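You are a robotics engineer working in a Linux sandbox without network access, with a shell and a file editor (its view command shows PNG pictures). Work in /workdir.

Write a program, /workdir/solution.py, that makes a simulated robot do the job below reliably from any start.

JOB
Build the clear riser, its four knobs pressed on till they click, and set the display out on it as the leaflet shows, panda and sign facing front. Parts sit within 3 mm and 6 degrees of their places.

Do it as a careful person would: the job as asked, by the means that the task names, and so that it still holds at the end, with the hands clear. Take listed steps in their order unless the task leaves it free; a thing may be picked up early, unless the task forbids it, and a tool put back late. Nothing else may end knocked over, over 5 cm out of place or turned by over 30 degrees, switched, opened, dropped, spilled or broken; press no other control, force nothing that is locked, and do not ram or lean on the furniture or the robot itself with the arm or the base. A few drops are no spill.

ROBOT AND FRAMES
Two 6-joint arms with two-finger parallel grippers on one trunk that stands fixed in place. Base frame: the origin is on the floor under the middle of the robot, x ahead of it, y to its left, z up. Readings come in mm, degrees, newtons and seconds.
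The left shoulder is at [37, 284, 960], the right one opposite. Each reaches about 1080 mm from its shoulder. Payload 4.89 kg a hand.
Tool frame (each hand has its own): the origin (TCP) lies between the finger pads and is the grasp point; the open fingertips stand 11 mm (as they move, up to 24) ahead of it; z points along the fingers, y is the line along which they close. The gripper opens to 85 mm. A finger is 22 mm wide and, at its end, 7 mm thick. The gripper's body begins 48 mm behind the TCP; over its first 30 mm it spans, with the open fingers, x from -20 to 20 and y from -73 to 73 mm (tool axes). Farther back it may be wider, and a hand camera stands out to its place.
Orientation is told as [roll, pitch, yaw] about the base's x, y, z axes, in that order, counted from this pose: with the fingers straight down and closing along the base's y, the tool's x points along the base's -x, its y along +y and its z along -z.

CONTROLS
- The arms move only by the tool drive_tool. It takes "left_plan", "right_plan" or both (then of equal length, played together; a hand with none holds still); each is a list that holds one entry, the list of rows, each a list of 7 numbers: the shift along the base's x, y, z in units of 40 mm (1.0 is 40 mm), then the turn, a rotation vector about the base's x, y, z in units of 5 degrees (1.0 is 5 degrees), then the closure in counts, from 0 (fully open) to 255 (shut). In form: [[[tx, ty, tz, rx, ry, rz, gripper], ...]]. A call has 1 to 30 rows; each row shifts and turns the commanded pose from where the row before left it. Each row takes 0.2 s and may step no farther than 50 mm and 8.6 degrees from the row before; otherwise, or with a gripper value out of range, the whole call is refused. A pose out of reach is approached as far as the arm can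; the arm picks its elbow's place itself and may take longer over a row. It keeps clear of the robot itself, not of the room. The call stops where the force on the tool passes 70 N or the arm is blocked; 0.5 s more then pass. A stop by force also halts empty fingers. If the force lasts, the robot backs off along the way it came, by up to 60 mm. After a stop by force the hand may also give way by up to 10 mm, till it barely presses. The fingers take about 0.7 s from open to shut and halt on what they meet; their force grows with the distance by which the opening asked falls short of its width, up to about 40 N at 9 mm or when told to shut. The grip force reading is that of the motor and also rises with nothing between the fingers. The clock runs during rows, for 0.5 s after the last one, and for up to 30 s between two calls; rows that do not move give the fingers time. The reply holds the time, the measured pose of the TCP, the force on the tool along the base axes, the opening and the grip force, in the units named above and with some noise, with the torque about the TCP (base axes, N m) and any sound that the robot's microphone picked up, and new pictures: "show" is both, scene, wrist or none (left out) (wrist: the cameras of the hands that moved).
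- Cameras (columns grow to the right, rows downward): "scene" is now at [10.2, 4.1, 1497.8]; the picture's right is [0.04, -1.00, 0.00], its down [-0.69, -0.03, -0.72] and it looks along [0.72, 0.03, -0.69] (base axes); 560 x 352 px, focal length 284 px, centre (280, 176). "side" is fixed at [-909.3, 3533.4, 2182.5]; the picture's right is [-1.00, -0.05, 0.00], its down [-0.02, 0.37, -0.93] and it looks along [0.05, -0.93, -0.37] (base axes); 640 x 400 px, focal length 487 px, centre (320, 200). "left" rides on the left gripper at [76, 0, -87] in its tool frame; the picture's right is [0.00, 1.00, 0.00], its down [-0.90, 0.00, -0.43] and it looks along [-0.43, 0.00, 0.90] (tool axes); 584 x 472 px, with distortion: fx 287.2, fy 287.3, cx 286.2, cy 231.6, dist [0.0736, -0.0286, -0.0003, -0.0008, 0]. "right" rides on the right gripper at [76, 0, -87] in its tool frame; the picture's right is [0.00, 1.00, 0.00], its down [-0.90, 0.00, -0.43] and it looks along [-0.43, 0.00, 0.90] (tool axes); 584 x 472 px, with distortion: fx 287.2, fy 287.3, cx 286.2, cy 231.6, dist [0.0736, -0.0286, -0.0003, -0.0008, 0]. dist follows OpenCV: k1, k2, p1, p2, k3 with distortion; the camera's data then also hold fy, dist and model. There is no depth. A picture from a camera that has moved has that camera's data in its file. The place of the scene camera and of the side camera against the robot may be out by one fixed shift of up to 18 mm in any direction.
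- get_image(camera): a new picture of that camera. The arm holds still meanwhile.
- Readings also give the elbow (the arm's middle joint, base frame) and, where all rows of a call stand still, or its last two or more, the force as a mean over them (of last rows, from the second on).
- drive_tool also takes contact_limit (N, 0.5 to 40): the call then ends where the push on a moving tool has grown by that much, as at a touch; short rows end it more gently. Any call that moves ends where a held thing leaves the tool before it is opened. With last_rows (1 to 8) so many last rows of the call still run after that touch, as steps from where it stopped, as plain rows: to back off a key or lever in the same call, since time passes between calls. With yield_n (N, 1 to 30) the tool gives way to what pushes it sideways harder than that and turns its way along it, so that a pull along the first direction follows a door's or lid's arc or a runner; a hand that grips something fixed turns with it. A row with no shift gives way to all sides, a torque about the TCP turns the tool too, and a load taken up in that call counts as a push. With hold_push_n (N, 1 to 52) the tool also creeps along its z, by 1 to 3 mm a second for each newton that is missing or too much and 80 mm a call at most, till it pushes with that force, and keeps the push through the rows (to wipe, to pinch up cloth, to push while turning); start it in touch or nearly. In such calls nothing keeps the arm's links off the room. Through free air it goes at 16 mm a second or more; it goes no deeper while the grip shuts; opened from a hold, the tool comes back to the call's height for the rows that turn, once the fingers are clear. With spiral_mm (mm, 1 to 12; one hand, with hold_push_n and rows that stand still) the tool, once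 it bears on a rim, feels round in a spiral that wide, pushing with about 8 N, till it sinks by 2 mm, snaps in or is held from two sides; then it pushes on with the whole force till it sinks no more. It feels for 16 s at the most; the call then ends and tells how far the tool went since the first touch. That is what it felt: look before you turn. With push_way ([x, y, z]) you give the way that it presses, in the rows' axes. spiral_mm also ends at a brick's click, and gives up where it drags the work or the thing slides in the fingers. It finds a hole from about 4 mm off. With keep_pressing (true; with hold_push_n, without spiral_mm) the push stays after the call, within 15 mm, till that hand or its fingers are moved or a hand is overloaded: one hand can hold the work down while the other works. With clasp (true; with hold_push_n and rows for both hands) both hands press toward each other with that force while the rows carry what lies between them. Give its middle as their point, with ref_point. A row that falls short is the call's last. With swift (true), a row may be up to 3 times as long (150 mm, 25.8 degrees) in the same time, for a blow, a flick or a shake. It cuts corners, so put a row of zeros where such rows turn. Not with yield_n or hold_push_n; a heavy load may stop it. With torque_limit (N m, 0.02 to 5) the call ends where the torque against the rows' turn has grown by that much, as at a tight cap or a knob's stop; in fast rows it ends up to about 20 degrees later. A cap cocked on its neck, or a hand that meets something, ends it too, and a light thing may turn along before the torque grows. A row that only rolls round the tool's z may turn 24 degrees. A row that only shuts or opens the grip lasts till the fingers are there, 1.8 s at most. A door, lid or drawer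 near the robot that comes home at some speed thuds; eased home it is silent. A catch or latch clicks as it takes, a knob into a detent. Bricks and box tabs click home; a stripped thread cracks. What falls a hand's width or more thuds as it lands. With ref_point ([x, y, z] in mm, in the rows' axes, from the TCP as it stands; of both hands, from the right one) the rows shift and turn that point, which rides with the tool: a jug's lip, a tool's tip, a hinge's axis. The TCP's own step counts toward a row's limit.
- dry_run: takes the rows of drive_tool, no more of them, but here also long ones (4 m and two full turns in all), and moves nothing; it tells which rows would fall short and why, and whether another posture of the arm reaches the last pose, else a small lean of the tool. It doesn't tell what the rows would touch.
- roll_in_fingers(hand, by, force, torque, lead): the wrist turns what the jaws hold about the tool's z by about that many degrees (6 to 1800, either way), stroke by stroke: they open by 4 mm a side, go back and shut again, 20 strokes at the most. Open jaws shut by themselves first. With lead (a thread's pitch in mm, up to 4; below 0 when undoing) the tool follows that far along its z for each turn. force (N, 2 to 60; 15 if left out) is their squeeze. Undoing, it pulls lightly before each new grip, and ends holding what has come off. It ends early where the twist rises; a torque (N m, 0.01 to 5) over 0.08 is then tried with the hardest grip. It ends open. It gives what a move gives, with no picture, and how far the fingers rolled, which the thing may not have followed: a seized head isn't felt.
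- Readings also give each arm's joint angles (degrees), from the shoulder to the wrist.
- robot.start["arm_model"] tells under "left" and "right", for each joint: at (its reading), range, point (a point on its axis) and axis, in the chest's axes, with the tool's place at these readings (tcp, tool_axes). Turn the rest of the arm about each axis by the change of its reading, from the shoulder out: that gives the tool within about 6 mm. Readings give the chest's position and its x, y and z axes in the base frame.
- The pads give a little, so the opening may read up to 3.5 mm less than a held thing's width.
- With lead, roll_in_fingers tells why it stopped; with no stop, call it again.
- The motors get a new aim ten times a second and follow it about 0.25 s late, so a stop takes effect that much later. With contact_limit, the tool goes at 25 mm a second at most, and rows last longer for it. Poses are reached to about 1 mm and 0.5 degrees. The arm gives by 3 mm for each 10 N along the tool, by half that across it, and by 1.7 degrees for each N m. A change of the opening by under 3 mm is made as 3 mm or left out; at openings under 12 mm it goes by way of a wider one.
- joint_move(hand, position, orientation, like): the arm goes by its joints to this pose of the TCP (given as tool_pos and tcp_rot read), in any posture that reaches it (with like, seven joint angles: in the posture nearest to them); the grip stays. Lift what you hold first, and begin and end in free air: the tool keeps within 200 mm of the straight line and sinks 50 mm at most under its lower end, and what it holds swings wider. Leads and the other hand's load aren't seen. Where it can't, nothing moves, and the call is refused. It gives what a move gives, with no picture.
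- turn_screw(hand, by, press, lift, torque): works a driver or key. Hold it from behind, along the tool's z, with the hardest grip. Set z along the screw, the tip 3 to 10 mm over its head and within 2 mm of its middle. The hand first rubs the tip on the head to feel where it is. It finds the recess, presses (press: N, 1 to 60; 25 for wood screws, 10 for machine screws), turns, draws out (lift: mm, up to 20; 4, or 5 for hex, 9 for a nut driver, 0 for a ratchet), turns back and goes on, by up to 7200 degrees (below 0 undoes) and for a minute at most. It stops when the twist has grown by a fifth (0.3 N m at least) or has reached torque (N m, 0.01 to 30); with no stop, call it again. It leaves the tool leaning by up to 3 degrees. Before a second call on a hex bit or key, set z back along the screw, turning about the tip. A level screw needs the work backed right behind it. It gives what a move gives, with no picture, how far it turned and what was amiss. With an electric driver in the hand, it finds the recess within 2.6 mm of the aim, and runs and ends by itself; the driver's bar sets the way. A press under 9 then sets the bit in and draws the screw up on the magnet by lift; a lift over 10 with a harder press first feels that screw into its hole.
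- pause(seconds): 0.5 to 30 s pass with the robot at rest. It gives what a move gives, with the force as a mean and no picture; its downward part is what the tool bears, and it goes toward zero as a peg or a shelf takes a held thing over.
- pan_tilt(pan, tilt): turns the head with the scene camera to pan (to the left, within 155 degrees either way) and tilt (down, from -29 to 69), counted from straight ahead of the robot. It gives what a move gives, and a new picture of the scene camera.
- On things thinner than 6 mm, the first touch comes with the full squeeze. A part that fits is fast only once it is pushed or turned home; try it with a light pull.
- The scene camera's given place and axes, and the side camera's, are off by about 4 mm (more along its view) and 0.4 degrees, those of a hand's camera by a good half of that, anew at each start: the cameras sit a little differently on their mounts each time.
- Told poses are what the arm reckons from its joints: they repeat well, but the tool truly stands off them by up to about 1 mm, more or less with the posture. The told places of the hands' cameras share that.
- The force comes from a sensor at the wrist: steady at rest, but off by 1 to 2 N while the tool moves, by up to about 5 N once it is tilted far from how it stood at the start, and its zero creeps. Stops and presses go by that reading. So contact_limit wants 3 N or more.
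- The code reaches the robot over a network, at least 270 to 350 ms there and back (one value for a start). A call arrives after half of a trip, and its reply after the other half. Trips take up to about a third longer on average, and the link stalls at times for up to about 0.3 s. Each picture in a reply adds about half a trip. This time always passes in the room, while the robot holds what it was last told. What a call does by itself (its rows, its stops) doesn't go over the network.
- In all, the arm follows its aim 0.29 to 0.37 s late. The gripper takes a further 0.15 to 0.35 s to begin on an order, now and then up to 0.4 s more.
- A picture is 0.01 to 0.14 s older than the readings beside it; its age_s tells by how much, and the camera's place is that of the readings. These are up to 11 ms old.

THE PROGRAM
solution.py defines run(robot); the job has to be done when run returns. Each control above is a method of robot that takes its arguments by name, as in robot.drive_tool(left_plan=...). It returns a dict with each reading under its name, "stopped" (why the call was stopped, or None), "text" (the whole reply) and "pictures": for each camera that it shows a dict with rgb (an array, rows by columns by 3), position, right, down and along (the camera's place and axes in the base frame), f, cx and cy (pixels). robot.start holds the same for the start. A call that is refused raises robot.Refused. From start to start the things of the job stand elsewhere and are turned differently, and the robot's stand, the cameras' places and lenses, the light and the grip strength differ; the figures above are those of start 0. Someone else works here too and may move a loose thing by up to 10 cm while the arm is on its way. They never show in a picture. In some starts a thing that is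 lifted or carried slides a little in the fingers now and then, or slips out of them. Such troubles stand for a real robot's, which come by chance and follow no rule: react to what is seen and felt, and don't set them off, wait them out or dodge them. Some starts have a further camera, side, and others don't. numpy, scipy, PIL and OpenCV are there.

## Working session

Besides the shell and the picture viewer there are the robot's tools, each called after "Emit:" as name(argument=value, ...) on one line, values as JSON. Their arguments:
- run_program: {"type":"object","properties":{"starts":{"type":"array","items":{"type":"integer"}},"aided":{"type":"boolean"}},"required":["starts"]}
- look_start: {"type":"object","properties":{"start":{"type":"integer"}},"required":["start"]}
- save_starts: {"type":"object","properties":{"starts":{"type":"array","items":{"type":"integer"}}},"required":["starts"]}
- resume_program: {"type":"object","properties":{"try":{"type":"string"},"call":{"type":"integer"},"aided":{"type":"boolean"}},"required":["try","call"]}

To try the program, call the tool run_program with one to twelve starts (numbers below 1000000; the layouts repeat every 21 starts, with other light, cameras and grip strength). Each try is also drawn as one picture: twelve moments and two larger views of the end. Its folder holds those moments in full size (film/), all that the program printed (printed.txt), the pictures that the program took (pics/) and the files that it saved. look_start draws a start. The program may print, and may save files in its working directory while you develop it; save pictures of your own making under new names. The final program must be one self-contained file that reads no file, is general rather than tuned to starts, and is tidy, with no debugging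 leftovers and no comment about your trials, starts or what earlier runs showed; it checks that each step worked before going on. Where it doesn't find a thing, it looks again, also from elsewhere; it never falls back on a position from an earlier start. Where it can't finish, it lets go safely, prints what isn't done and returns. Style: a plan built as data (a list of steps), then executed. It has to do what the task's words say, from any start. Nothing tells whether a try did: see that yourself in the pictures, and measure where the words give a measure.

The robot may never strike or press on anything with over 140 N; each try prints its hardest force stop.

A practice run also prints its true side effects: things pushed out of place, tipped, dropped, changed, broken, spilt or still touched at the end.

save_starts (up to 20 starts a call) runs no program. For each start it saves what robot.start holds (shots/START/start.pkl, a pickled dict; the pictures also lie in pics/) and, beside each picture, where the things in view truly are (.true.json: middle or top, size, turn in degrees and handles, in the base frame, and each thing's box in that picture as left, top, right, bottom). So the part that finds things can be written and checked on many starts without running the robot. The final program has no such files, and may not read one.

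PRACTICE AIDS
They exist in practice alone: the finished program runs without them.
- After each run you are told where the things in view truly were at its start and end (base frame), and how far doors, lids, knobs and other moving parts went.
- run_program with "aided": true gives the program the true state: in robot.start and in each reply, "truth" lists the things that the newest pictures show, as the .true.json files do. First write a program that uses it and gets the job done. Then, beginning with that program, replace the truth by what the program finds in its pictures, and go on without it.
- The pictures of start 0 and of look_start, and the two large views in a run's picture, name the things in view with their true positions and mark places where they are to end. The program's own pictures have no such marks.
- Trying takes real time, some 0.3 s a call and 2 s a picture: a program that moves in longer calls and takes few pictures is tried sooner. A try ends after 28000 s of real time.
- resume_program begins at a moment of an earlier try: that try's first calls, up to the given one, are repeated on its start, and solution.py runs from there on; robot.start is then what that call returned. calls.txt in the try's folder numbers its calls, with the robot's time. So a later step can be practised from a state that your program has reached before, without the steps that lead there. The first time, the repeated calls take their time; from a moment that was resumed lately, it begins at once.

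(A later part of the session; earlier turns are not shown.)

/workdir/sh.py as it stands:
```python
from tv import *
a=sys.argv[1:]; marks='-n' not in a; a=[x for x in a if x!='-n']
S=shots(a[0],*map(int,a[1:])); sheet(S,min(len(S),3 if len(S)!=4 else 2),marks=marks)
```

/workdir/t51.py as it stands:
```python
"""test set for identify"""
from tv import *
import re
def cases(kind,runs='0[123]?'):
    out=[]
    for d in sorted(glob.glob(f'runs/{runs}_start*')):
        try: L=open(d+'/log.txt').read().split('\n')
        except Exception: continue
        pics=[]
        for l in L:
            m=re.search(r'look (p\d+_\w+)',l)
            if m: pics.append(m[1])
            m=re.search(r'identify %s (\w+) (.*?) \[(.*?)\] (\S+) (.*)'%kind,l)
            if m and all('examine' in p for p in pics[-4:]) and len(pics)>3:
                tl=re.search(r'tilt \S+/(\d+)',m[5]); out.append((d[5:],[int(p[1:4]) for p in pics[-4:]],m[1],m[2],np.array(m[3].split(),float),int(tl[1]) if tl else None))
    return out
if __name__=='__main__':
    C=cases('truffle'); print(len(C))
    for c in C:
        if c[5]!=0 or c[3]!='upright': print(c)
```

Emit:
run_program(starts=[1,2,3,4], aided=true)

```text
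start 1: the program ran to its end; ended at 994 s after 377 calls; force stops 0; side effects: none; picture: runs/035_start1/film.png
truly, at the start (base frame, mm): riser plinth middle [876.0, 27.0, 756.0], turned -90.0 degrees; riser post middle [939.0, 475.0, 801.0], turned -90.0 degrees; riser post middle [939.0, 427.0, 801.0], turned -90.0 degrees; riser post middle [938.0, 379.0, 801.0], turned -90.0 degrees; riser post middle [938.0, 331.0, 801.0], turned -90.0 degrees; clear riser deck middle [689.0, 26.0, 755.0], turned -93.0 degrees; small cocoa tub middle [920.0, -256.0, 784.0], turned -78.0 degrees; small cocoa tub middle [816.0, -359.0, 784.0], turned 62.0 degrees; panda ornament middle [674.0, -206.0, 780.0], turned -101.0 degrees; oblong sweet dish middle [816.0, -251.0, 750.0], turned -90.0 degrees; foil truffle middle [627.0, -301.0, 750.0], turned -73.0 degrees; foil truffle middle [983.0, -298.0, 750.0], turned -39.0 degrees; foil truffle middle [723.0, -460.0, 750.0], turned -142.0 degrees; roast sample tin middle [747.0, 532.0, 771.0], turned -28.0 degrees; roast sample tin middle [765.0, 286.0, 771.0], turned 31.0 degrees; roast sample tin middle [848.0, 566.0, 771.0], turned 125.0 degrees
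truly, at the end (base frame, mm): riser plinth middle [803.0, 41.0, 756.0], turned -90.0 degrees; riser post middle [780.0, 40.0, 767.0], turned -79.0 degrees; riser post middle [799.0, 204.0, 803.0], turned -95.0 degrees; riser post middle [877.0, -122.0, 803.0], turned 141.0 degrees; riser post middle [874.0, 204.0, 803.0], turned -104.0 degrees; clear riser deck middle [620.0, 27.0, 755.0], turned -90.0 degrees; small cocoa tub middle [920.0, -256.0, 784.0], turned -78.0 degrees; small cocoa tub middle [816.0, -359.0, 784.0], turned 62.0 degrees; panda ornament middle [674.0, -206.0, 780.0], turned -101.0 degrees; oblong sweet dish middle [816.0, -251.0, 750.0], turned -90.0 degrees; foil truffle middle [627.0, -301.0, 750.0], turned -73.0 degrees; foil truffle middle [983.0, -298.0, 750.0], turned -39.0 degrees; foil truffle middle [723.0, -460.0, 750.0], turned -142.0 degrees; roast sample tin middle [747.0, 532.0, 771.0], turned -28.0 degrees; roast sample tin middle [765.0, 286.0, 771.0], turned 31.0 degrees; roast sample tin middle [848.0, 566.0, 771.0], turned 125.0 degrees
2 setbacks; ['Stopped: the post is nowhere to be seen. Not done: stand post 4 in the plinth; stand the sign in its slot; set']

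start 2: the program ran to its end; ended at 1025 s after 426 calls; force stops 0; side effects: none; picture: runs/035_start2/film.png
truly, at the start (base frame, mm): riser plinth middle [886.0, -51.0, 756.0], turned -95.0 degrees; riser post middle [924.0, 331.0, 801.0], turned -86.0 degrees; riser post middle [927.0, 283.0, 801.0], turned -86.0 degrees; riser post middle [930.0, 235.0, 801.0], turned -86.0 degrees; riser post middle [933.0, 187.0, 801.0], turned -86.0 degrees; clear riser deck middle [684.0, -63.0, 755.0], turned -95.0 degrees; small cocoa tub middle [868.0, -457.0, 784.0], turned 138.0 degrees; small cocoa tub middle [1133.0, -289.0, 784.0], turned 85.0 degrees; panda ornament middle [822.0, -323.0, 780.0], turned 153.0 degrees; oblong sweet dish middle [1026.0, -314.0, 750.0], turned 87.0 degrees; foil truffle middle [866.0, -547.0, 750.0], turned -105.0 degrees; foil truffle middle [662.0, -339.0, 750.0], turned 154.0 degrees; foil truffle middle [755.0, -348.0, 750.0], turned -39.0 degrees; roast sample tin middle [681.0, 217.0, 771.0], turned -125.0 degrees; roast sample tin middle [940.0, 420.0, 771.0], turned 119.0 degrees; roast sample tin middle [774.0, 209.0, 771.0], turned 160.0 degrees
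truly, at the end (base frame, mm): riser plinth middle [804.0, -41.0, 756.0], turned -90.0 degrees; riser post middle [800.0, -203.0, 804.0], turned -121.0 degrees; riser post middle [802.0, 122.0, 803.0], turned -90.0 degrees; riser post middle [876.0, -204.0, 803.0], turned -135.0 degrees; riser post middle [878.0, 122.0, 804.0], turned -92.0 degrees; clear riser deck middle [838.0, -41.0, 860.0], turned -90.0 degrees; small cocoa tub middle [868.0, -457.0, 784.0], turned 138.0 degrees; small cocoa tub middle [1133.0, -289.0, 784.0], turned 85.0 degrees; panda ornament middle [822.0, -323.0, 780.0], turned 153.0 degrees; oblong sweet dish middle [1026.0, -314.0, 750.0], turned 87.0 degrees; foil truffle middle [662.0, -339.0, 750.0], turned 154.0 degrees; foil truffle middle [755.0, -348.0, 750.0], turned -39.0 degrees; roast sample tin middle [745.0, 83.0, 777.0], turned -140.0 degrees; roast sample tin middle [745.0, 14.0, 777.0], turned 89.0 degrees; roast sample tin middle [743.0, -57.0, 777.0], turned 115.0 degrees; cocoa sign middle [743.0, -152.0, 790.0], turned -90.0 degrees
0 setbacks; ['The riser is built and the display is set out.']

start 3: the program ran to its end; ended at 1047 s after 421 calls; force stops 0; side effects: none; picture: runs/035_start3/film.png
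truly, at the start (base frame, mm): riser plinth middle [879.0, -37.0, 756.0], turned -87.0 degrees; riser post middle [910.0, 385.0, 801.0], turned -84.0 degrees; riser post middle [915.0, 337.0, 801.0], turned -84.0 degrees; riser post middle [920.0, 289.0, 801.0], turned -84.0 degrees; riser post middle [926.0, 242.0, 801.0], turned -84.0 degrees; clear riser deck middle [690.0, -37.0, 755.0], turned -90.0 degrees; small cocoa tub middle [1060.0, -173.0, 784.0], turned 88.0 degrees; small cocoa tub middle [933.0, -379.0, 784.0], turned 168.0 degrees; panda ornament middle [743.0, -440.0, 780.0], turned -159.0 degrees; oblong sweet dish middle [846.0, -343.0, 750.0], turned -179.0 degrees; foil truffle middle [811.0, -425.0, 750.0], turned -88.0 degrees; foil truffle middle [1017.0, -425.0, 750.0], turned 54.0 degrees; foil truffle middle [673.0, -436.0, 750.0], turned -13.0 degrees; roast sample tin middle [703.0, 196.0, 771.0], turned 15.0 degrees; roast sample tin middle [707.0, 341.0, 771.0], turned 28.0 degrees; roast sample tin middle [995.0, 249.0, 771.0], turned 15.0 degrees
truly, at the end (base frame, mm): riser plinth middle [805.0, -37.0, 756.0], turned -89.0 degrees; riser post middle [805.0, -200.0, 803.0], turned -120.0 degrees; riser post middle [801.0, 125.0, 803.0], turned -105.0 degrees; riser post middle [881.0, -198.0, 803.0], turned -164.0 degrees; riser post middle [876.0, 127.0, 803.0], turned -89.0 degrees; clear riser deck middle [841.0, -37.0, 860.0], turned -89.0 degrees; small cocoa tub middle [951.0, -280.0, 784.0], turned 90.0 degrees; small cocoa tub middle [933.0, -379.0, 784.0], turned 168.0 degrees; panda ornament middle [743.0, -440.0, 780.0], turned -159.0 degrees; oblong sweet dish middle [846.0, -343.0, 750.0], turned -179.0 degrees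; foil truffle middle [811.0, -425.0, 750.0], turned -88.0 degrees; foil truffle middle [673.0, -436.0, 750.0], turned -13.0 degrees; roast sample tin middle [745.0, 86.0, 777.0], turned 1.0 degrees; roast sample tin middle [746.0, 17.0, 777.0], turned 0.0 degrees; roast sample tin middle [745.0, -53.0, 777.0], turned -15.0 degrees; cocoa sign middle [747.0, -147.0, 790.0], turned -89.0 degrees
0 setbacks; ['The riser is built and the display is set out.']

start 4: the program ran to its end; ended at 1161 s after 431 calls; force stops 0; side effects: none; picture: runs/035_start4/film.png
truly, at the start (base frame, mm): riser plinth middle [884.0, 151.0, 756.0], turned -85.0 degrees; riser post middle [947.0, 544.0, 801.0], turned -88.0 degrees; riser post middle [949.0, 496.0, 801.0], turned -88.0 degrees; riser post middle [950.0, 448.0, 801.0], turned -88.0 degrees; riser post middle [952.0, 400.0, 801.0], turned -88.0 degrees; clear riser deck middle [683.0, 71.0, 755.0], turned -92.0 degrees; small cocoa tub middle [972.0, -314.0, 784.0], turned 75.0 degrees; small cocoa tub middle [801.0, -259.0, 784.0], turned 12.0 degrees; panda ornament middle [717.0, -374.0, 780.0], turned -178.0 degrees; oblong sweet dish middle [852.0, -119.0, 750.0], turned 84.0 degrees; foil truffle middle [715.0, -293.0, 750.0], turned -11.0 degrees; foil truffle middle [730.0, -238.0, 750.0], turned -97.0 degrees; roast sample tin middle [952.0, 662.0, 771.0], turned 32.0 degrees; roast sample tin middle [730.0, 471.0, 771.0], turned 39.0 degrees; roast sample tin middle [800.0, 601.0, 771.0], turned -165.0 degrees; cocoa sign middle [661.0, -201.0, 776.0], turned -115.0 degrees
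truly, at the end (base frame, mm): riser plinth middle [806.0, 113.0, 756.0], turned -89.0 degrees; riser post middle [947.0, 544.0, 801.0], turned -88.0 degrees; riser post middle [949.0, 496.0, 801.0], turned -88.0 degrees; riser post middle [830.0, -59.0, 768.0], turned 94.0 degrees; riser post middle [875.0, 278.0, 803.0], turned -104.0 degrees; clear riser deck middle [622.0, 72.0, 755.0], turned -90.0 degrees; small cocoa tub middle [972.0, -314.0, 784.0], turned 75.0 degrees; small cocoa tub middle [801.0, -259.0, 784.0], turned 12.0 degrees; panda ornament middle [717.0, -374.0, 780.0], turned -178.0 degrees; oblong sweet dish middle [852.0, -119.0, 750.0], turned 84.0 degrees; foil truffle middle [1003.0, -121.0, 750.0], turned 87.0 degrees; foil truffle middle [715.0, -293.0, 750.0], turned -11.0 degrees; foil truffle middle [730.0, -238.0, 750.0], turned -97.0 degrees; roast sample tin middle [952.0, 662.0, 771.0], turned 32.0 degrees; roast sample tin middle [730.0, 471.0, 771.0], turned 39.0 degrees; roast sample tin middle [800.0, 601.0, 771.0], turned -165.0 degrees
1 setbacks; ['Stopped: the post is nowhere to be seen. Not done: stand post 2 in the plinth; stand post 3 in the plinth; sta']
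```

```bash
cd /workdir && awk '/STEP stand post 4/,0' runs/035_start1/log.txt | grep -v "refine\|discover" | cut -c1-190 | head -70; echo ------; awk '/STEP stand post 2/,0' runs/035_start4/log.txt | grep -v "refine\|discover"| cut -c1-190 | head -60
```

```text
 389.7 STEP stand post 4 in the plinth call 166
 389.7   plan post upright [939.  475.8 745. ] -> [ 800.9 -122.2  747. ] L c0.8 w15 o30 | lean 5 roll -13 spare 62 | lean 5 roll -17 spare 24 0.6s
 395.9   #167 l 18 d [138.8 272.3  -1.2] g 165  -> [938.0, 476.6, 907.8] F [-0.1, -0.5, 0.0] w 30.5 0.0 
 395.9   look p041_take_l 
 395.9   confirm rack True n 213 share 0.85 like 0.86 [938.6 403.6 740. ] 89.4 no truth
 397.8   #169 l 2 d [ 0.7 -1.   0. ] g 165  -> [938.9, 475.5, 907.8] F [0.4, -0.7, -0.2] w 30.5 0.0 
 402.5   #170 l 19 d [ -0.2   0.1 -87.5] g 165 {'contact_limit': 6} -> [939.0, 475.9, 819.7] F [0.0, -0.5, 0.6] w 30.5 0.2 
 404.6   #171 l 4 d [0. 0. 0.] g 246  -> [939.0, 476.0, 819.8] F [0.1, 0.0, 0.4] w 14.9 39.8 
 411.5   #172 l 30 d [ -79.8 -345.   143.3] g 246  -> [859.7, 131.4, 963.3] F [-0.3, -0.8, -0.2] w 14.9 40.0 
 414.2   #173 l 20 d [ -58.5 -253.   -76.3] g 246  -> [830.6, 8.5, 888.0] F [-0.3, -0.7, 0.6] w 3.1 0.0 stopped in row 10: the held thing left the tool; the commanded pose is now the measure
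 414.2 PRINT stand post 4 in the plinth: the post slipped out of the fingers; trying again
 416.1   #174 l 5 d [ 0.   0.  88.8] g 246  -> [830.9, 8.4, 976.7] F [0.3, 0.0, -0.3] w 2.9 0.1 
 419.5   #175 l 8 d [-41.9  72.6 -17.9] g 0  -> [789.0, 81.1, 958.8] F [0.4, -1.0, 0.4] w 85.2 0.1 
 419.5   look p042_lookouts_l 
 423.3   #177 l 12 d [-42.  -72.8 -15.3] g 0  -> [746.2, 8.0, 943.4] F [0.5, -0.5, -0.3] w 85.2 0.1 
 423.3   look p043_lookouts_l 
 427.1   #179 l 12 d [ 42.8 -72.4   0.1] g 0  -> [789.5, -63.6, 943.4] F [-0.1, 0.2, -0.2] w 85.2 0.0 
 427.1   look p044_lookouts_l 
 435.4   #181 l 30 d [  -9.3   97.9 -109.9] g 0  -> [779.1, 34.9, 833.8] F [-0.2, -0.3, -0.2] w 85.2 0.2 
 435.4   look p045_examine_l 
 440.0   #183 l 16 d [ 4.8  0.  -0.3] g 0  -> [784.0, 35.0, 833.1] F [-0.4, -0.3, -0.5] w 85.2 0.1 
 440.0   look p046_examine_l 
 444.6   #185 l 16 d [-0.1  3.6  0.4] g 0  -> [784.6, 38.7, 833.8] F [0.0, -0.8, 0.0] w 85.2 0.1 
 444.6   look p047_examine_l 
 449.2   #187 l 16 d [-4.4  0.6 -0.3] g 0  -> [779.6, 38.8, 833.8] F [-0.1, 0.0, 0.4] w 85.2 0.1 
 449.2   look p048_examine_l 
 449.2   identify post False lying 0 [712.4  29.6 767.5] 16.3 err [-11.8  -0.9   0.5] yaw 0.0 tilt 90.0/90 0.6s
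 457.8   #189 l 30 d [-113.1   48.2  -15.3] g 0  -> [667.7, 86.5, 818.6] F [0.5, -0.6, 0.1] w 85.2 0.1 
 460.3   #190 l 8 d [-28.3  12.    0. ] g 0  -> [639.5, 98.2, 818.8] F [-0.3, -0.4, 0.1] w 85.2 0.0 
 460.3   look p049_examine_l 
 464.9   #192 l 16 d [ 2.4  1.5 -0.3] g 0  -> [641.8, 98.9, 818.3] F [-0.7, -0.9, -0.3] w 85.2 0.1 
 464.9   look p050_examine_l 
 469.5   #194 l 16 d [0.1 4.5 0.2] g 0  -> [641.7, 103.8, 818.6] F [0.4, 0.1, 0.2] w 85.2 0.0 
 469.5   look p051_examine_l 
 474.1   #196 l 16 d [-3.5  0.2 -0.1] g 0  -> [637.9, 103.7, 818.0] F [0.0, 0.4, 0.0] w 85.2 0.1 
 474.1   look p052_examine_l 
 474.1   identify post False lying 0 [640.6 168.8 742.5] -88.9 err [-139.6   72.1  -24.5] yaw 0.0 tilt 90.0/90 0.6s
 482.7   #198 l 30 d [ -0.9 -62.7   0. ] g 0  -> [638.0, 42.2, 818.3] F [-0.5, 0.0, 0.0] w 85.2 0.0 
 485.2   #199 l 8 d [ -0.2 -15.7   0.5] g 0  -> [637.7, 27.0, 818.8] F [-0.2, -0.1, -0.1] w 85.2 0.1 
 485.2   look p053_examine_l 
 489.8   #201 l 16 d [ 2.7 -1.  -0.3] g 0  -> [640.3, 25.6, 818.4] F [-0.4, -0.3, -0.2] w 85.2 0.1 
 489.8   look p054_examine_l 
 494.4   #203 l 16 d [0.1 4.1 0.1] g 0  -> [640.6, 29.7, 818.9] F [0.3, -0.4, -0.4] w 85.2 0.1 
 494.4   look p055_examine_l 
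 499.0   #205 l 16 d [-3.9  0.7 -0.4] g 0  -> [637.0, 30.7, 818.0] F [0.1, -0.2, 0.1] w 85.2 0.1 
 499.0   look p056_examine_l 
 499.0   identify post False lying 0 [640.2 100.3 742.5] -92.8 err [-139.2    3.6  -24.5] yaw 0.0 tilt 90.0/90 0.8s
 506.5   #207 l 26 d [-17.  449.3 262. ] g 0  -> [619.0, 479.7, 1080.5] F [-0.3, -0.1, 0.0] w 85.2 0.2 
 506.5   look p057_overview_l 
 509.7   #209 l 9 d [211.  -59.7  -0.5] g 0  -> [830.6, 419.7, 1079.1] F [-0.5, -0.8, -0.5] w 85.2 0.0 
 509.7   look p058_overview_l 
 513.1   #211 l 10 d [-130.6 -269.7    0.9] g 0  -> [699.6, 149.9, 1080.5] F [-0.7, -0.9, -0.5] w 85.2 0.1 
 513.1   look p059_overview_l 
 517.1   #213 l 13 d [-69.6 370.1 -20.5] g 0  -> [629.8, 520.3, 1060.1] F [-0.2, -0.1, -0.1] w 85.2 0.1 
 519.5   #214 r 7 d [90.6 70.4 20.5] g 221  -> [720.3, -449.2, 1079.6] F [-0.9, -0.5, -0.7] w 10.8 0.1 
 519.5   look p060_overview_r 
 523.0   #216 r 10 d [109.7 249.2   0.4] g 221  -> [830.3, -199.9, 1080.3] F [-0.9, -0.6, -0.9] w 10.8 0.1 
 523.0   look p061_overview_r 
 526.2   #218 r 9 d [-210.3  119.9   -0.3] g 221  -> [619.3, -80.4, 1080.3] F [-0.2, -0.5, -0.3] w 10.8 0.0 
 526.2   look p062_overview_r 
 532.5   #220 r 14 d [  10.7 -439.6  -20.3] g 221  -> [630.0, -520.8, 1059.8] F [-0.4, 0.2, -0.4] w 10.8 0.2 
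 538.9   #221 l 27 d [ 241.4 -375.6  -19. ] g 0  -> [871.2, 145.3, 1041.5] F [0.4, 0.4, 0.0] w 85.2 0.1 
 538.9   look p063_examine_l 
 544.3   #223 l 20 d [ 0.3  0.3 -0.4] g 0  -> [872.3, 145.5, 1040.9] F [-0.4, -0.4, -0.6] w 85.2 0.1 
 544.3   look p064_examine_l 
 549.7   #225 l 20 d [ 0.2  2.7 -0.1] g 0  -> [872.2, 147.9, 1041.4] F [-0.3, -0.3, -0.2] w 85.2 0.2 
 549.7   look p065_examine_l 
 555.1   #227 l 20 d [ 0.2  0.3 -0.3] g 0  -> [872.6, 148.1, 1040.4] F [0.3, 0.3, -0.2] w 85.2 0.1 
 555.1   look p066_examine_l 
 555.1   identify post False lying 0 [1225.1   86.5  747.5] -179.9 err [ 294.4 -116.3  -55.5] yaw -0.0 tilt 90.0/0 0.8s
------
 319.0 STEP stand post 2 in the plinth call 133
 319.0   plan post upright [950.9 446.7 745. ] -> [881.3 -49.1 747. ] L c2.4 w15 o30 | lean 15 roll 70 spare 45 | lean 15 roll 24 spare 30 0.5s
 324.1   #134 l 12 d [ 74.9 167.8   0.4] g 165  -> [950.0, 444.8, 910.1] F [-0.4, 0.1, 0.8] w 29.6 0.1 
 324.1   look p032_take_l 
 324.1   confirm rack True n 321 share 0.78 like 0.84 [950.4 470.3 740. ] 91.7 no truth
 326.3   #136 l 2 d [ 0.6 -0.2  0. ] g 165  -> [951.0, 444.9, 909.7] F [-0.7, 0.2, -0.3] w 29.6 0.1 
 331.1   #137 l 19 d [ -0.4  -0.3 -88.2] g 165 {'contact_limit': 6} -> [950.7, 444.7, 821.1] F [0.7, 0.4, 0.4] w 29.6 0.0 
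 333.8   #138 l 4 d [0. 0. 0.] g 246  -> [950.6, 444.7, 821.2] F [0.7, 0.4, 0.8] w 14.8 28.9 
 340.9   #139 l 30 d [ -56.3 -392.    67. ] g 246  -> [894.0, 52.3, 888.5] F [-0.7, 0.9, -0.1] w 14.8 28.5 
 343.6   #140 l 8 d [ -14.6 -101.9    0. ] g 246  -> [878.5, -49.5, 888.2] F [-0.8, 1.4, 0.5] w 14.8 29.1 
 343.6   look p033_set_down_l held err [-0.9 -0.4  2.6] yaw 0.0 tilt 0.4/0
 343.6   confirm plinth True n 61 share 0.75 like 1.00 [804.6 112.7 740. ] -88.8 err [ 0.5 -0.3  0. ] yaw 0.2 tilt 0.0/0
 343.6   OFFSET post 0.7 -1.5
 345.7   #142 l 2 d [ 2.  -0.7  0. ] g 246  -> [880.3, -50.4, 888.6] F [-0.5, 1.1, -0.2] w 14.8 28.4 
 349.9   #143 l 25 d [  0.2   0.2 -67.4] g 246 {'contact_limit': 4} -> [880.9, -50.6, 838.5] F [-0.4, 1.2, 1.6] w 14.8 29.0 stopped in row 17: TOUCH
 351.9   #144 l 5 d [0. 0. 0.] g 246 {'hold_push_n': 8} -> [880.9, -50.6, 838.5] F [-1.5, 1.6, 7.1] w 14.8 28.6 
 353.3   #145 l 2 d [0.  0.  1.3] g 246  -> [880.9, -50.6, 838.5] F [-0.9, 1.8, 6.0] w 14.8 28.9 
 354.8   #146 l 2 d [0. 0. 1.] g 246  -> [881.0, -50.6, 838.5] F [-0.7, 1.8, 4.6] w 14.8 29.0 
 356.2   #147 l 2 d [ 0.  0. 19.] g 246  -> [880.7, -50.6, 855.5] F [-0.5, 1.2, -0.3] w 14.8 29.0 
 357.7   #148 l 2 d [-0.3  6.4  0. ] g 246  -> [880.4, -44.0, 855.4] F [-0.2, 0.5, 0.0] w 14.8 29.0 
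 361.9   #149 l 16 d [  0.   -0.2 -21.2] g 246 {'contact_limit': 4} -> [880.3, -44.0, 838.6] F [-0.4, 0.8, 2.0] w 14.8 29.0 stopped in row 16: TOUCH
 363.3   #150 l 2 d [0. 0. 5.] g 246  -> [880.4, -44.1, 843.4] F [-0.3, 1.1, -0.2] w 14.8 29.0 
 364.8   #151 l 2 d [ 0.1 -6.1  0. ] g 246  -> [880.1, -50.4, 843.6] F [0.1, 1.3, 0.0] w 14.8 29.2 
 367.2   #152 l 15 d [  0.4   0.2 -20. ] g 246 {'contact_limit': 4} -> [880.8, -50.0, 838.5] F [-1.3, 0.1, 1.6] w 14.8 28.7 stopped in row 8: TOUCH
 369.2   #153 l 5 d [0. 0. 0.] g 246 {'hold_push_n': 8} -> [880.7, -50.0, 838.5] F [-2.2, 0.3, 7.5] w 14.8 28.1 
 370.6   #154 l 2 d [0.  0.  1.4] g 246  -> [880.8, -50.0, 838.5] F [-1.8, 0.1, 6.3] w 14.8 28.8 
 372.1   #155 l 2 d [0.  0.  1.1] g 246  -> [880.8, -50.0, 838.5] F [-1.3, -0.1, 4.5] w 14.8 28.6 
 373.4   #156 l 2 d [0.  0.  5.1] g 246  -> [881.2, -49.9, 841.6] F [0.1, 0.8, 0.4] w 14.8 28.9 
 374.9   #157 l 2 d [ 0.7 -0.3  0. ] g 246  -> [881.4, -50.2, 841.7] F [-0.5, 1.1, -0.9] w 14.8 29.1 
 377.1   #158 l 13 d [  0.5  -0.  -18.1] g 246 {'contact_limit': 4} -> [882.4, -51.0, 838.7] F [-0.9, 0.9, 1.8] w 14.8 29.0 stopped in row 6: TOUCH
 379.1   #159 l 5 d [0. 0. 0.] g 246 {'hold_push_n': 8} -> [882.3, -51.0, 838.7] F [-1.8, 1.5, 7.5] w 14.8 28.6 
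 380.6   #160 l 2 d [0.  0.  1.4] g 246  -> [882.4, -51.0, 838.7] F [-1.8, 1.2, 6.4] w 14.8 28.4 
 382.0   #161 l 2 d [0.  0.  1.1] g 246  -> [882.4, -51.0, 838.7] F [-1.3, 1.1, 4.7] w 14.8 29.0 
 383.4   #162 l 2 d [0. 0. 5.] g 246  -> [882.3, -50.8, 841.3] F [-0.5, 1.2, 0.3] w 14.8 28.9 
 384.8   #163 l 2 d [-2.5  1.8  0. ] g 246  -> [879.6, -48.3, 841.5] F [-0.4, 0.9, -0.4] w 14.8 28.3 
 387.0   #164 l 13 d [  0.2  -0.7 -17.9] g 246 {'contact_limit': 4} -> [879.6, -49.3, 838.3] F [-0.5, 1.6, 1.1] w 14.8 28.6 stopped in row 6: TOUCH
 389.0   #165 l 5 d [0. 0. 0.] g 246 {'hold_push_n': 8} -> [879.5, -49.3, 838.3] F [-1.8, 2.1, 6.6] w 14.8 28.6 
 390.5   #166 l 2 d [0.  0.  1.1] g 246  -> [879.5, -49.3, 838.3] F [-1.4, 2.0, 5.1] w 14.8 28.9 
 391.9   #167 l 2 d [0.  0.  0.8] g 246  -> [879.5, -49.3, 838.3] F [-0.9, 1.7, 5.2] w 14.8 29.0 
 393.4   #168 l 2 d [0.  0.  0.8] g 246  -> [879.6, -49.3, 838.3] F [-0.8, 1.7, 3.7] w 14.8 28.5 
 394.8   #169 l 2 d [0.  0.  5.3] g 246  -> [879.6, -49.4, 842.2] F [0.1, 0.7, 0.4] w 14.8 29.1 
 396.2   #170 l 2 d [ 0.2 -2.   0. ] g 246  -> [879.7, -51.5, 842.2] F [-0.1, 0.6, -0.2] w 14.8 28.6 
 398.5   #171 l 14 d [  0.1   0.1 -18.6] g 246 {'contact_limit': 4} -> [879.8, -51.2, 838.5] F [0.5, 1.0, 1.5] w 14.8 28.8 stopped in row 7: TOUCH
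 400.5   #172 l 5 d [0. 0. 0.] g 246 {'hold_push_n': 8} -> [879.8, -51.2, 838.5] F [-1.0, 1.3, 7.3] w 14.8 28.9 
 402.0   #173 l 2 d [0.  0.  1.3] g 246  -> [879.9, -51.3, 838.5] F [-0.6, 1.0, 6.2] w 14.8 29.3 
 403.4   #174 l 2 d [0. 0. 1.] g 246  -> [879.9, -51.3, 838.5] F [0.0, 1.3, 4.8] w 14.8 28.9 
 404.9   #175 l 2 d [0.  0.  5.1] g 246  -> [880.3, -51.2, 841.6] F [-0.2, 1.1, 0.5] w 14.8 28.8 
 406.3   #176 l 2 d [0.9 2.2 0. ] g 246  -> [880.9, -49.2, 841.4] F [-0.9, 0.3, -0.6] w 14.8 29.4 
 408.4   #177 l 13 d [  0.3   0.2 -17.8] g 246 {'contact_limit': 4} -> [881.0, -49.1, 838.5] F [0.0, 0.2, 1.7] w 14.8 28.8 stopped in row 6: TOUCH
 410.5   #178 l 5 d [0. 0. 0.] g 246 {'hold_push_n': 8} -> [880.9, -49.2, 838.4] F [-0.9, 0.5, 7.6] w 14.8 28.4 
 411.9   #179 l 2 d [0.  0.  1.4] g 246  -> [881.0, -49.2, 838.4] F [-0.5, 0.5, 4.5] w 14.8 29.0 
 413.3   #180 l 2 d [0.  0.  5.2] g 246  -> [881.0, -49.1, 841.3] F [-0.4, 1.2, 0.4] w 14.8 28.9 
 414.7   #181 l 2 d [-1.9 -1.1  0. ] g 246  -> [879.1, -50.5, 841.3] F [0.6, 1.3, 0.5] w 14.8 28.8 
 416.9   #182 l 13 d [  0.    0.3 -17.7] g 246 {'contact_limit': 4} -> [879.2, -50.0, 838.3] F [-0.3, 0.9, 0.8] w 14.8 28.2 stopped in row 6: TOUCH
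 419.0   #183 l 5 d [0. 0. 0.] g 246 {'hold_push_n': 8} -> [879.1, -50.0, 838.3] F [-1.4, 1.5, 7.0] w 14.8 28.6 
 420.4   #184 l 2 d [0.  0.  1.2] g 246  -> [879.2, -50.1, 838.3] F [-1.1, 1.4, 5.9] w 14.8 28.7 
 421.8   #185 l 2 d [0. 0. 1.] g 246  -> [879.2, -50.1, 838.3] F [-0.5, 1.1, 4.3] w 14.8 28.7 
 423.2   #186 l 2 d [0.  0.  5.3] g 246  -> [879.1, -50.2, 841.0] F [-0.1, 0.9, 0.3] w 14.8 28.5 
 424.6   #187 l 2 d [ 2.1 -1.2  0. ] g 246  -> [881.2, -51.0, 841.3] F [-0.7, 0.8, 0.4] w 14.8 28.3 
 426.8   #188 l 13 d [  0.   -0.4 -17.7] g 246 {'contact_limit': 4} -> [881.3, -51.0, 838.3] F [0.1, 1.0, 1.4] w 14.8 28.9 stopped in row 7: TOUCH
```

```bash
cd /workdir && awk '/STEP stand post 2/,0' runs/035_start4/log.txt | grep -v "refine\|discover"| cut -c1-190 | sed -n 61,100p; for s in 1 2 3 4; do echo == $s; awk '/OFFSET/{if(o)print o, n" presses", sp, last; o=$0; n=0; sp=""} /hold_push_n.: 8/{n++} /spiral/{sp="SPIRAL"} /contact_limit/{match($0,/-> \[[^]]*\]/); if(!d)last=substr($0,RSTART,RLENGTH)} END{print o,n,sp}' runs/035_start$s/log.txt | cut -c1-100; done
```

```text
 428.8   #189 l 5 d [0. 0. 0.] g 246 {'hold_push_n': 8} -> [881.6, -50.9, 838.4] F [0.2, 1.2, 8.1] w 14.8 29.1 
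 430.2   #190 l 2 d [0.  0.  1.5] g 246  -> [881.5, -50.9, 838.3] F [-0.4, 1.0, 5.0] w 14.8 28.2 
 436.2   #191 l 5 d [0. 0. 0.] g 246 {'hold_push_n': 10, 'spiral_mm': 5} -> [880.8, -47.4, 825.7] F [-0.1, 0.6, 1.9] w 14.8 28.6 the left tool went since the first touch: [-0.9, 3.5, -12.7] 
 438.4   #192 l 4 d [0. 0. 0.] g 190  -> [880.8, -47.4, 825.7] F [-0.2, 0.8, 0.6] w 21.7 0.0 
 440.5   #193 l 5 d [ 0.   0.  85.8] g 190  -> [880.8, -47.7, 911.6] F [0.5, 1.3, 0.4] w 21.7 0.0 
 440.5   look p034_check_l 
 440.5   confirm plinth True n 72 share 0.38 like 1.00 [805.6 112.6 740. ] -88.8 err [-0.5 -0.4  0. ] yaw 0.2 tilt 0.0/0
 440.5   confirm post False n 18 share 0.14 like 0.03 [882.4 -48.8 747. ] 16.2 err [18.4  0.2 -6.4] yaw 0.0 tilt 0.0/20
 440.5 PRINT stand post 2 in the plinth: the post is not where it was put; trying again
 446.4   #195 l 20 d [-250.8  567.7  148.4] g 190  -> [630.1, 520.2, 1059.8] F [0.8, -0.2, -0.1] w 21.7 0.1 
 452.4   #196 r 19 d [ 223.1  506.5 -155.2] g 0  -> [852.9, -13.2, 904.8] F [-0.1, 0.0, -0.2] w 85.1 0.1 
 452.4   look p035_inspect_r 
 457.6   #198 r 18 d [  0.1 -70.6   0. ] g 0  -> [853.0, -83.9, 905.3] F [0.2, 0.6, -0.5] w 85.1 0.0 
 457.6   look p036_inspect_r 
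 457.6   confirm plinth True n 392 share 0.52 like 0.67 [806.1 113.1 740. ] -88.5 err [0.  0.1 0. ] yaw 0.5 tilt 0.0/0
 457.6   confirm post False n 28 share 0.11 like 0.00 [883.8 -48.  747. ] 16.5 err [19.8  1.  -6.4] yaw 0.0 tilt 0.0/20
 466.0   #200 r 20 d [-18.3 105.4  38.2] g 0  -> [834.6, 21.0, 943.1] F [0.7, -0.2, 0.2] w 85.1 0.2 
 466.0   look p037_lookouts_r 
 470.1   #202 r 12 d [-36.2 -69.8   0.4] g 0  -> [798.7, -49.0, 943.2] F [0.1, 0.4, -0.3] w 85.1 0.0 
 470.1   look p038_lookouts_r 
 474.1   #204 r 12 d [ 41.7 -72.5   0.3] g 0  -> [840.2, -122.2, 943.5] F [-0.2, 0.5, -0.3] w 85.1 0.0 
 474.1   look p039_lookouts_r 
 479.8   #206 r 16 d [-210.2 -397.8  116.5] g 0  -> [630.1, -520.0, 1060.4] F [0.2, 0.3, -0.3] w 85.1 0.1 
 481.9   #207 l 5 d [-10.1 -40.2  20.2] g 190  -> [619.5, 480.4, 1080.1] F [-0.2, -0.3, 0.1] w 21.7 0.0 
 481.9   look p040_overview_l 
 485.3   #209 l 9 d [210.5 -60.4  -0.1] g 190  -> [830.3, 419.2, 1079.9] F [-0.1, -0.2, -0.2] w 21.7 0.0 
 485.3   look p041_overview_l 
 489.1   #211 l 10 d [-130.3 -269.2    0.1] g 190  -> [700.0, 150.6, 1080.2] F [0.2, 0.2, 0.5] w 21.7 0.1 
 489.1   look p042_overview_l 
 493.4   #213 l 13 d [-70.  369.4 -20.2] g 190  -> [630.2, 520.4, 1059.8] F [0.1, -0.8, -0.4] w 21.7 0.1 
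 495.9   #214 r 7 d [89.9 70.  19.6] g 0  -> [720.1, -449.6, 1079.7] F [-0.1, -0.3, 0.0] w 85.1 0.0 
 495.9   look p043_overview_r 
 499.5   #216 r 10 d [109.9 249.6   0.3] g 0  -> [830.2, -200.1, 1080.0] F [-0.2, 0.3, 0.0] w 85.1 0.1 
 499.5   look p044_overview_r 
 503.0   #218 r 9 d [-210.2  120.1    0. ] g 0  -> [619.8, -80.5, 1079.9] F [0.6, 0.4, -0.2] w 85.1 0.1 
 503.0   look p045_overview_r 
 509.7   #220 r 14 d [  10.2 -439.5  -19.9] g 0  -> [629.9, -520.3, 1060.0] F [0.2, 0.3, -0.1] w 85.1 0.0 
 517.7   #221 l 30 d [ 283.4 -272.1  -53.9] g 0  -> [914.1, 247.7, 1006.2] F [-0.4, 1.0, -0.2] w 85.1 0.0 
 517.7   look p046_examine_l 
 522.5   #223 l 16 d [-13.    1.8  31.1] g 0  -> [900.5, 249.4, 1037.1] F [0.0, 0.2, 0.5] w 85.1 0.1 
== 1
 211.4   OFFSET post -0.6 -1.7 3 presses  -> [937.4, 377.6, 822.5]
 306.0   OFFSET post 1.3 -0.5 4 presses  -> [938.6, 427.5, 819.7]
 373.9   OFFSET post 1.1 0.4 1 
== 2
 217.2   OFFSET post -0.4 1.3 0 presses  -> [926.0, 234.3, 821.7]
 253.5   OFFSET post -0.6 1.3 1 presses  -> [926.8, 283.2, 818.6]
 290.7   OFFSET post 0.3 1.6 4 presses  -> [921.5, 331.3, 821.6]
 373.0   OFFSET post 2.0 0.3 7 presses  -> [715.3, -434.3, 787.9]
 479.6   OFFSET sign -0.4 -1.6 1 presses  -> [679.6, 217.3, 780.3]
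 524.6   OFFSET yellow tin -0.5 -1.3 0 presses  -> [939.1, 421.1, 779.5]
 560.1   OFFSET orange tin 1.3 -0.2 3 presses  -> [773.6, 209.7, 780.3]
 628.4   OFFSET blue tin -0.9 -1.8 2 presses  -> [675.4, -64.4, 774.0]
 744.9   OFFSET deck -1.0 -0.8 0 presses  -> [854.0, 185.2, 768.6]
 785.8   OFFSET knob 1.6 -0.6 0 presses  -> [850.9, 223.3, 768.5]
 830.0   OFFSET knob 1.2 0.4 0 presses  -> [775.7, 267.7, 766.6]
 862.8   OFFSET knob -1.5 -1.4 1 presses  -> [753.5, 375.4, 768.8]
 912.2   OFFSET knob -0.4 1.5 0 
== 3
 277.8   OFFSET post -0.5 1.4 4 presses  -> [917.2, 286.0, 820.9]
 358.1   OFFSET post -1.0 1.2 2 presses  -> [915.1, 337.5, 819.5]
 417.9   OFFSET post 0.6 -2.1 1 presses  -> [907.0, 385.5, 822.0]
 469.4   OFFSET post -1.2 -0.7 0 presses  -> [748.8, -318.2, 788.2]
 506.7   OFFSET sign -1.3 -0.3 1 presses  -> [703.0, 197.5, 780.4]
 562.1   OFFSET yellow tin 0.3 -2.0 0 presses  -> [705.5, 341.6, 780.2]
 594.0   OFFSET orange tin 1.6 0.8 1 presses  -> [993.2, 250.4, 782.0]
 633.9   OFFSET blue tin -1.8 -0.3 0 presses  -> [675.9, -39.5, 772.8]
 731.2   OFFSET deck 0.2 -1.5 0 presses  -> [825.9, 218.9, 765.6]
 774.5   OFFSET knob 1.7 0.3 3 presses  -> [771.9, 202.0, 768.3]
 854.2   OFFSET knob -0.9 1.2 0 presses  -> [765.8, 315.5, 766.3]
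 887.0   OFFSET knob -1.8 0.7 0 presses  -> [932.1, 458.2, 769.0]
 921.6   OFFSET knob 1.0 0.9 0 
== 4
 221.6   OFFSET post 0.3 -2.2 8 presses SPIRAL -> [950.7, 444.7, 821.1]
 343.6   OFFSET post 0.7 -1.5 8 SPIRAL
```

```bash
cd /workdir && python sh.py 035_start1 45 46 47 48 43 42
```

```text
(no output)
```

View /workdir/v/a.png

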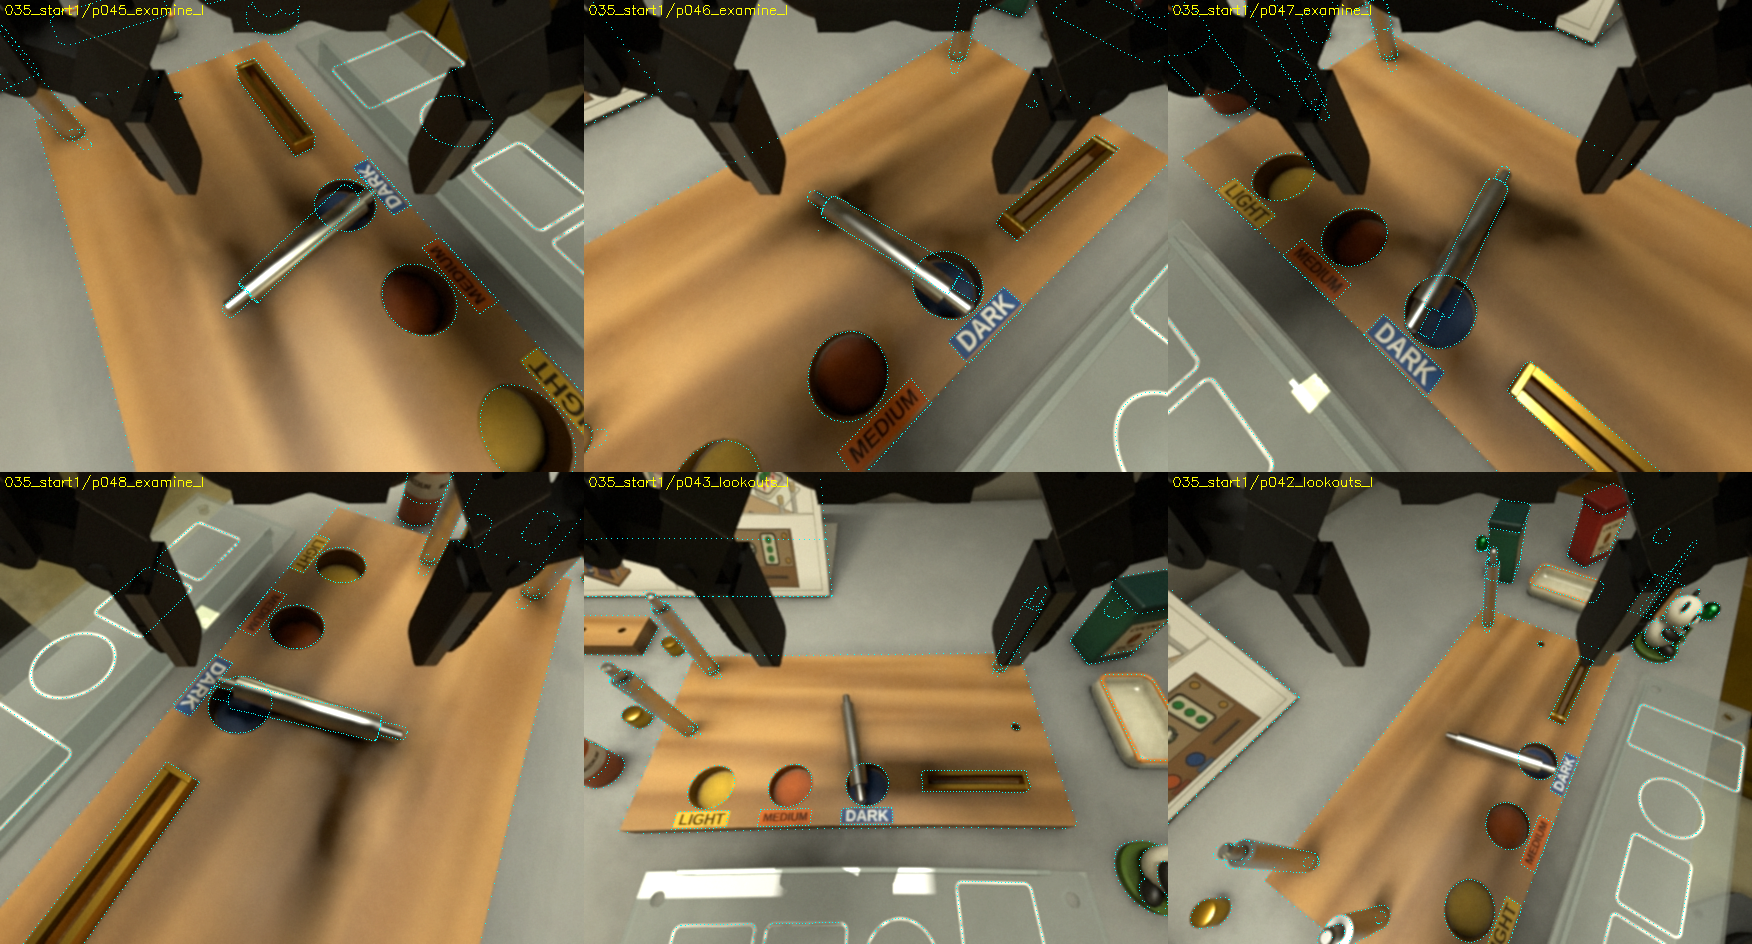

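```bash
cd /workdir && for r in 026 027 028 029 030 031 032 033; do ls -d runs/${r}_* 2>/dev/null | wc -l | tr '\n' ' '; done; echo; for f in runs/0{2[6-9],3[0-3]}_*/log.txt; do awk -v f=$f '/STEP/{s=$3" "$4" "$5} /spiral_mm/{match($0,/touch: \[[^]]*\]/); print f, s, substr($0,RSTART,RLENGTH)}' $f; done | sed 's/runs.//; s/.log.txt//'; grep -l read_post t*.py | tr '\n' ' '; cat t56.py | head -60
```

```text
1 1 1 12 4 4 12 12 
029_start84 stand the sign touch: [-3.9, 2.5, -0.4]
029_start84 stand the sign touch: [-2.1, 1.2, -11.6]
029_start84 set the blue touch: [-1.3, 1.2, -13.6]
029_start86 stand post 2 touch: [-2.7, -1.0, -12.9]
029_start86 stand post 3 touch: [-2.3, -1.0, -12.9]
029_start86 stand post 4 touch: [3.2, 1.5, -8.6]
029_start86 stand post 4 touch: [-2.3, -4.2, -14.0]
029_start87 stand post 4 touch: [-1.7, 2.7, -13.0]
029_start88 stand the sign touch: [-1.1, 3.0, -12.0]
029_start90 stand post 3 touch: [-2.1, -1.3, -12.9]
029_start91 stand post 2 touch: [-2.1, -1.1, -12.9]
029_start92 stand post 4 touch: [-1.4, 2.7, -13.0]
029_start95 stand post 4 touch: [-0.1, 2.9, -13.0]
032_start100 stand post 3 touch: [0.6, 0.7, -12.1]
032_start102 stand post 1 touch: [-1.3, -1.6, -13.1]
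032_start103 stand the sign touch: [1.0, 0.8, -11.5]
032_start106 stand post 4 touch: [-0.3, 3.6, -13.0]
032_start107 stand post 1 touch: [-3.0, 0.8, -13.0]
032_start108 stand post 4 touch: [5.7, 2.0, -0.6]
032_start96 stand the sign touch: [0.0, 1.7, -11.6]
032_start97 stand post 2 touch: [-5.1, 2.4, -1.6]
032_start97 stand post 4 touch: [-2.0, -1.1, -13.0]
032_start98 stand post 1 touch: [0.1, 0.0, -12.0]
032_start98 stand post 2 touch: [-2.0, -0.7, -13.0]
033_start109 stand post 3 touch: [2.9, 2.1, -0.9]
033_start112 stand post 4 touch: [1.7, -2.0, -1.8]
033_start112 stand the sign touch: [0.6, -1.2, -0.1]
033_start114 stand post 3 touch: [-2.4, 1.6, -13.1]
033_start117 stand post 4 touch: [0.0, -0.3, -12.1]
033_start119 stand post 1 touch: [-3.0, -2.4, -0.2]
033_start119 stand post 3 touch: [-2.6, -0.8, -13.1]
t21.py from t51 import *
from multiprocessing import Pool
def one(c):
    try: S=shots(c[0],*c[1])
    except Exception as e: return None
    sc=S[-1].scene; V=[s.view for s in S]; t=min(sc.all(KIND),key=lambda t:length(t.centre-c[4]))
    t0=time.time(); ok=sc.identify(t,V)
    return '%-12s %3d %4s | %s %s %.1fs'%(c[0],c[1][0],c[5] if c[5] is not None else c[3][:4],ok,t.rest,time.time()-t0)
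import time
KIND=sys.argv[1]
C=[c for c in cases(KIND) if c[0][:3]>='017' and c[2]=='True' and c[5]!=20]
C=[c for c in C if c[5]!=0 and (c[0],c[1][0]) not in [('032_start96',k) for k in (138,154,170)]+[('017_start14',153),('017_start14',166),('017_start2',153),('023_start27',379)]]+[c for c in C if c[5]==0][::9] if KIND=='truffle' else C[::3]
with Pool(2) as p:
    for r in p.imap(one,C): print(r,flush=True)
```

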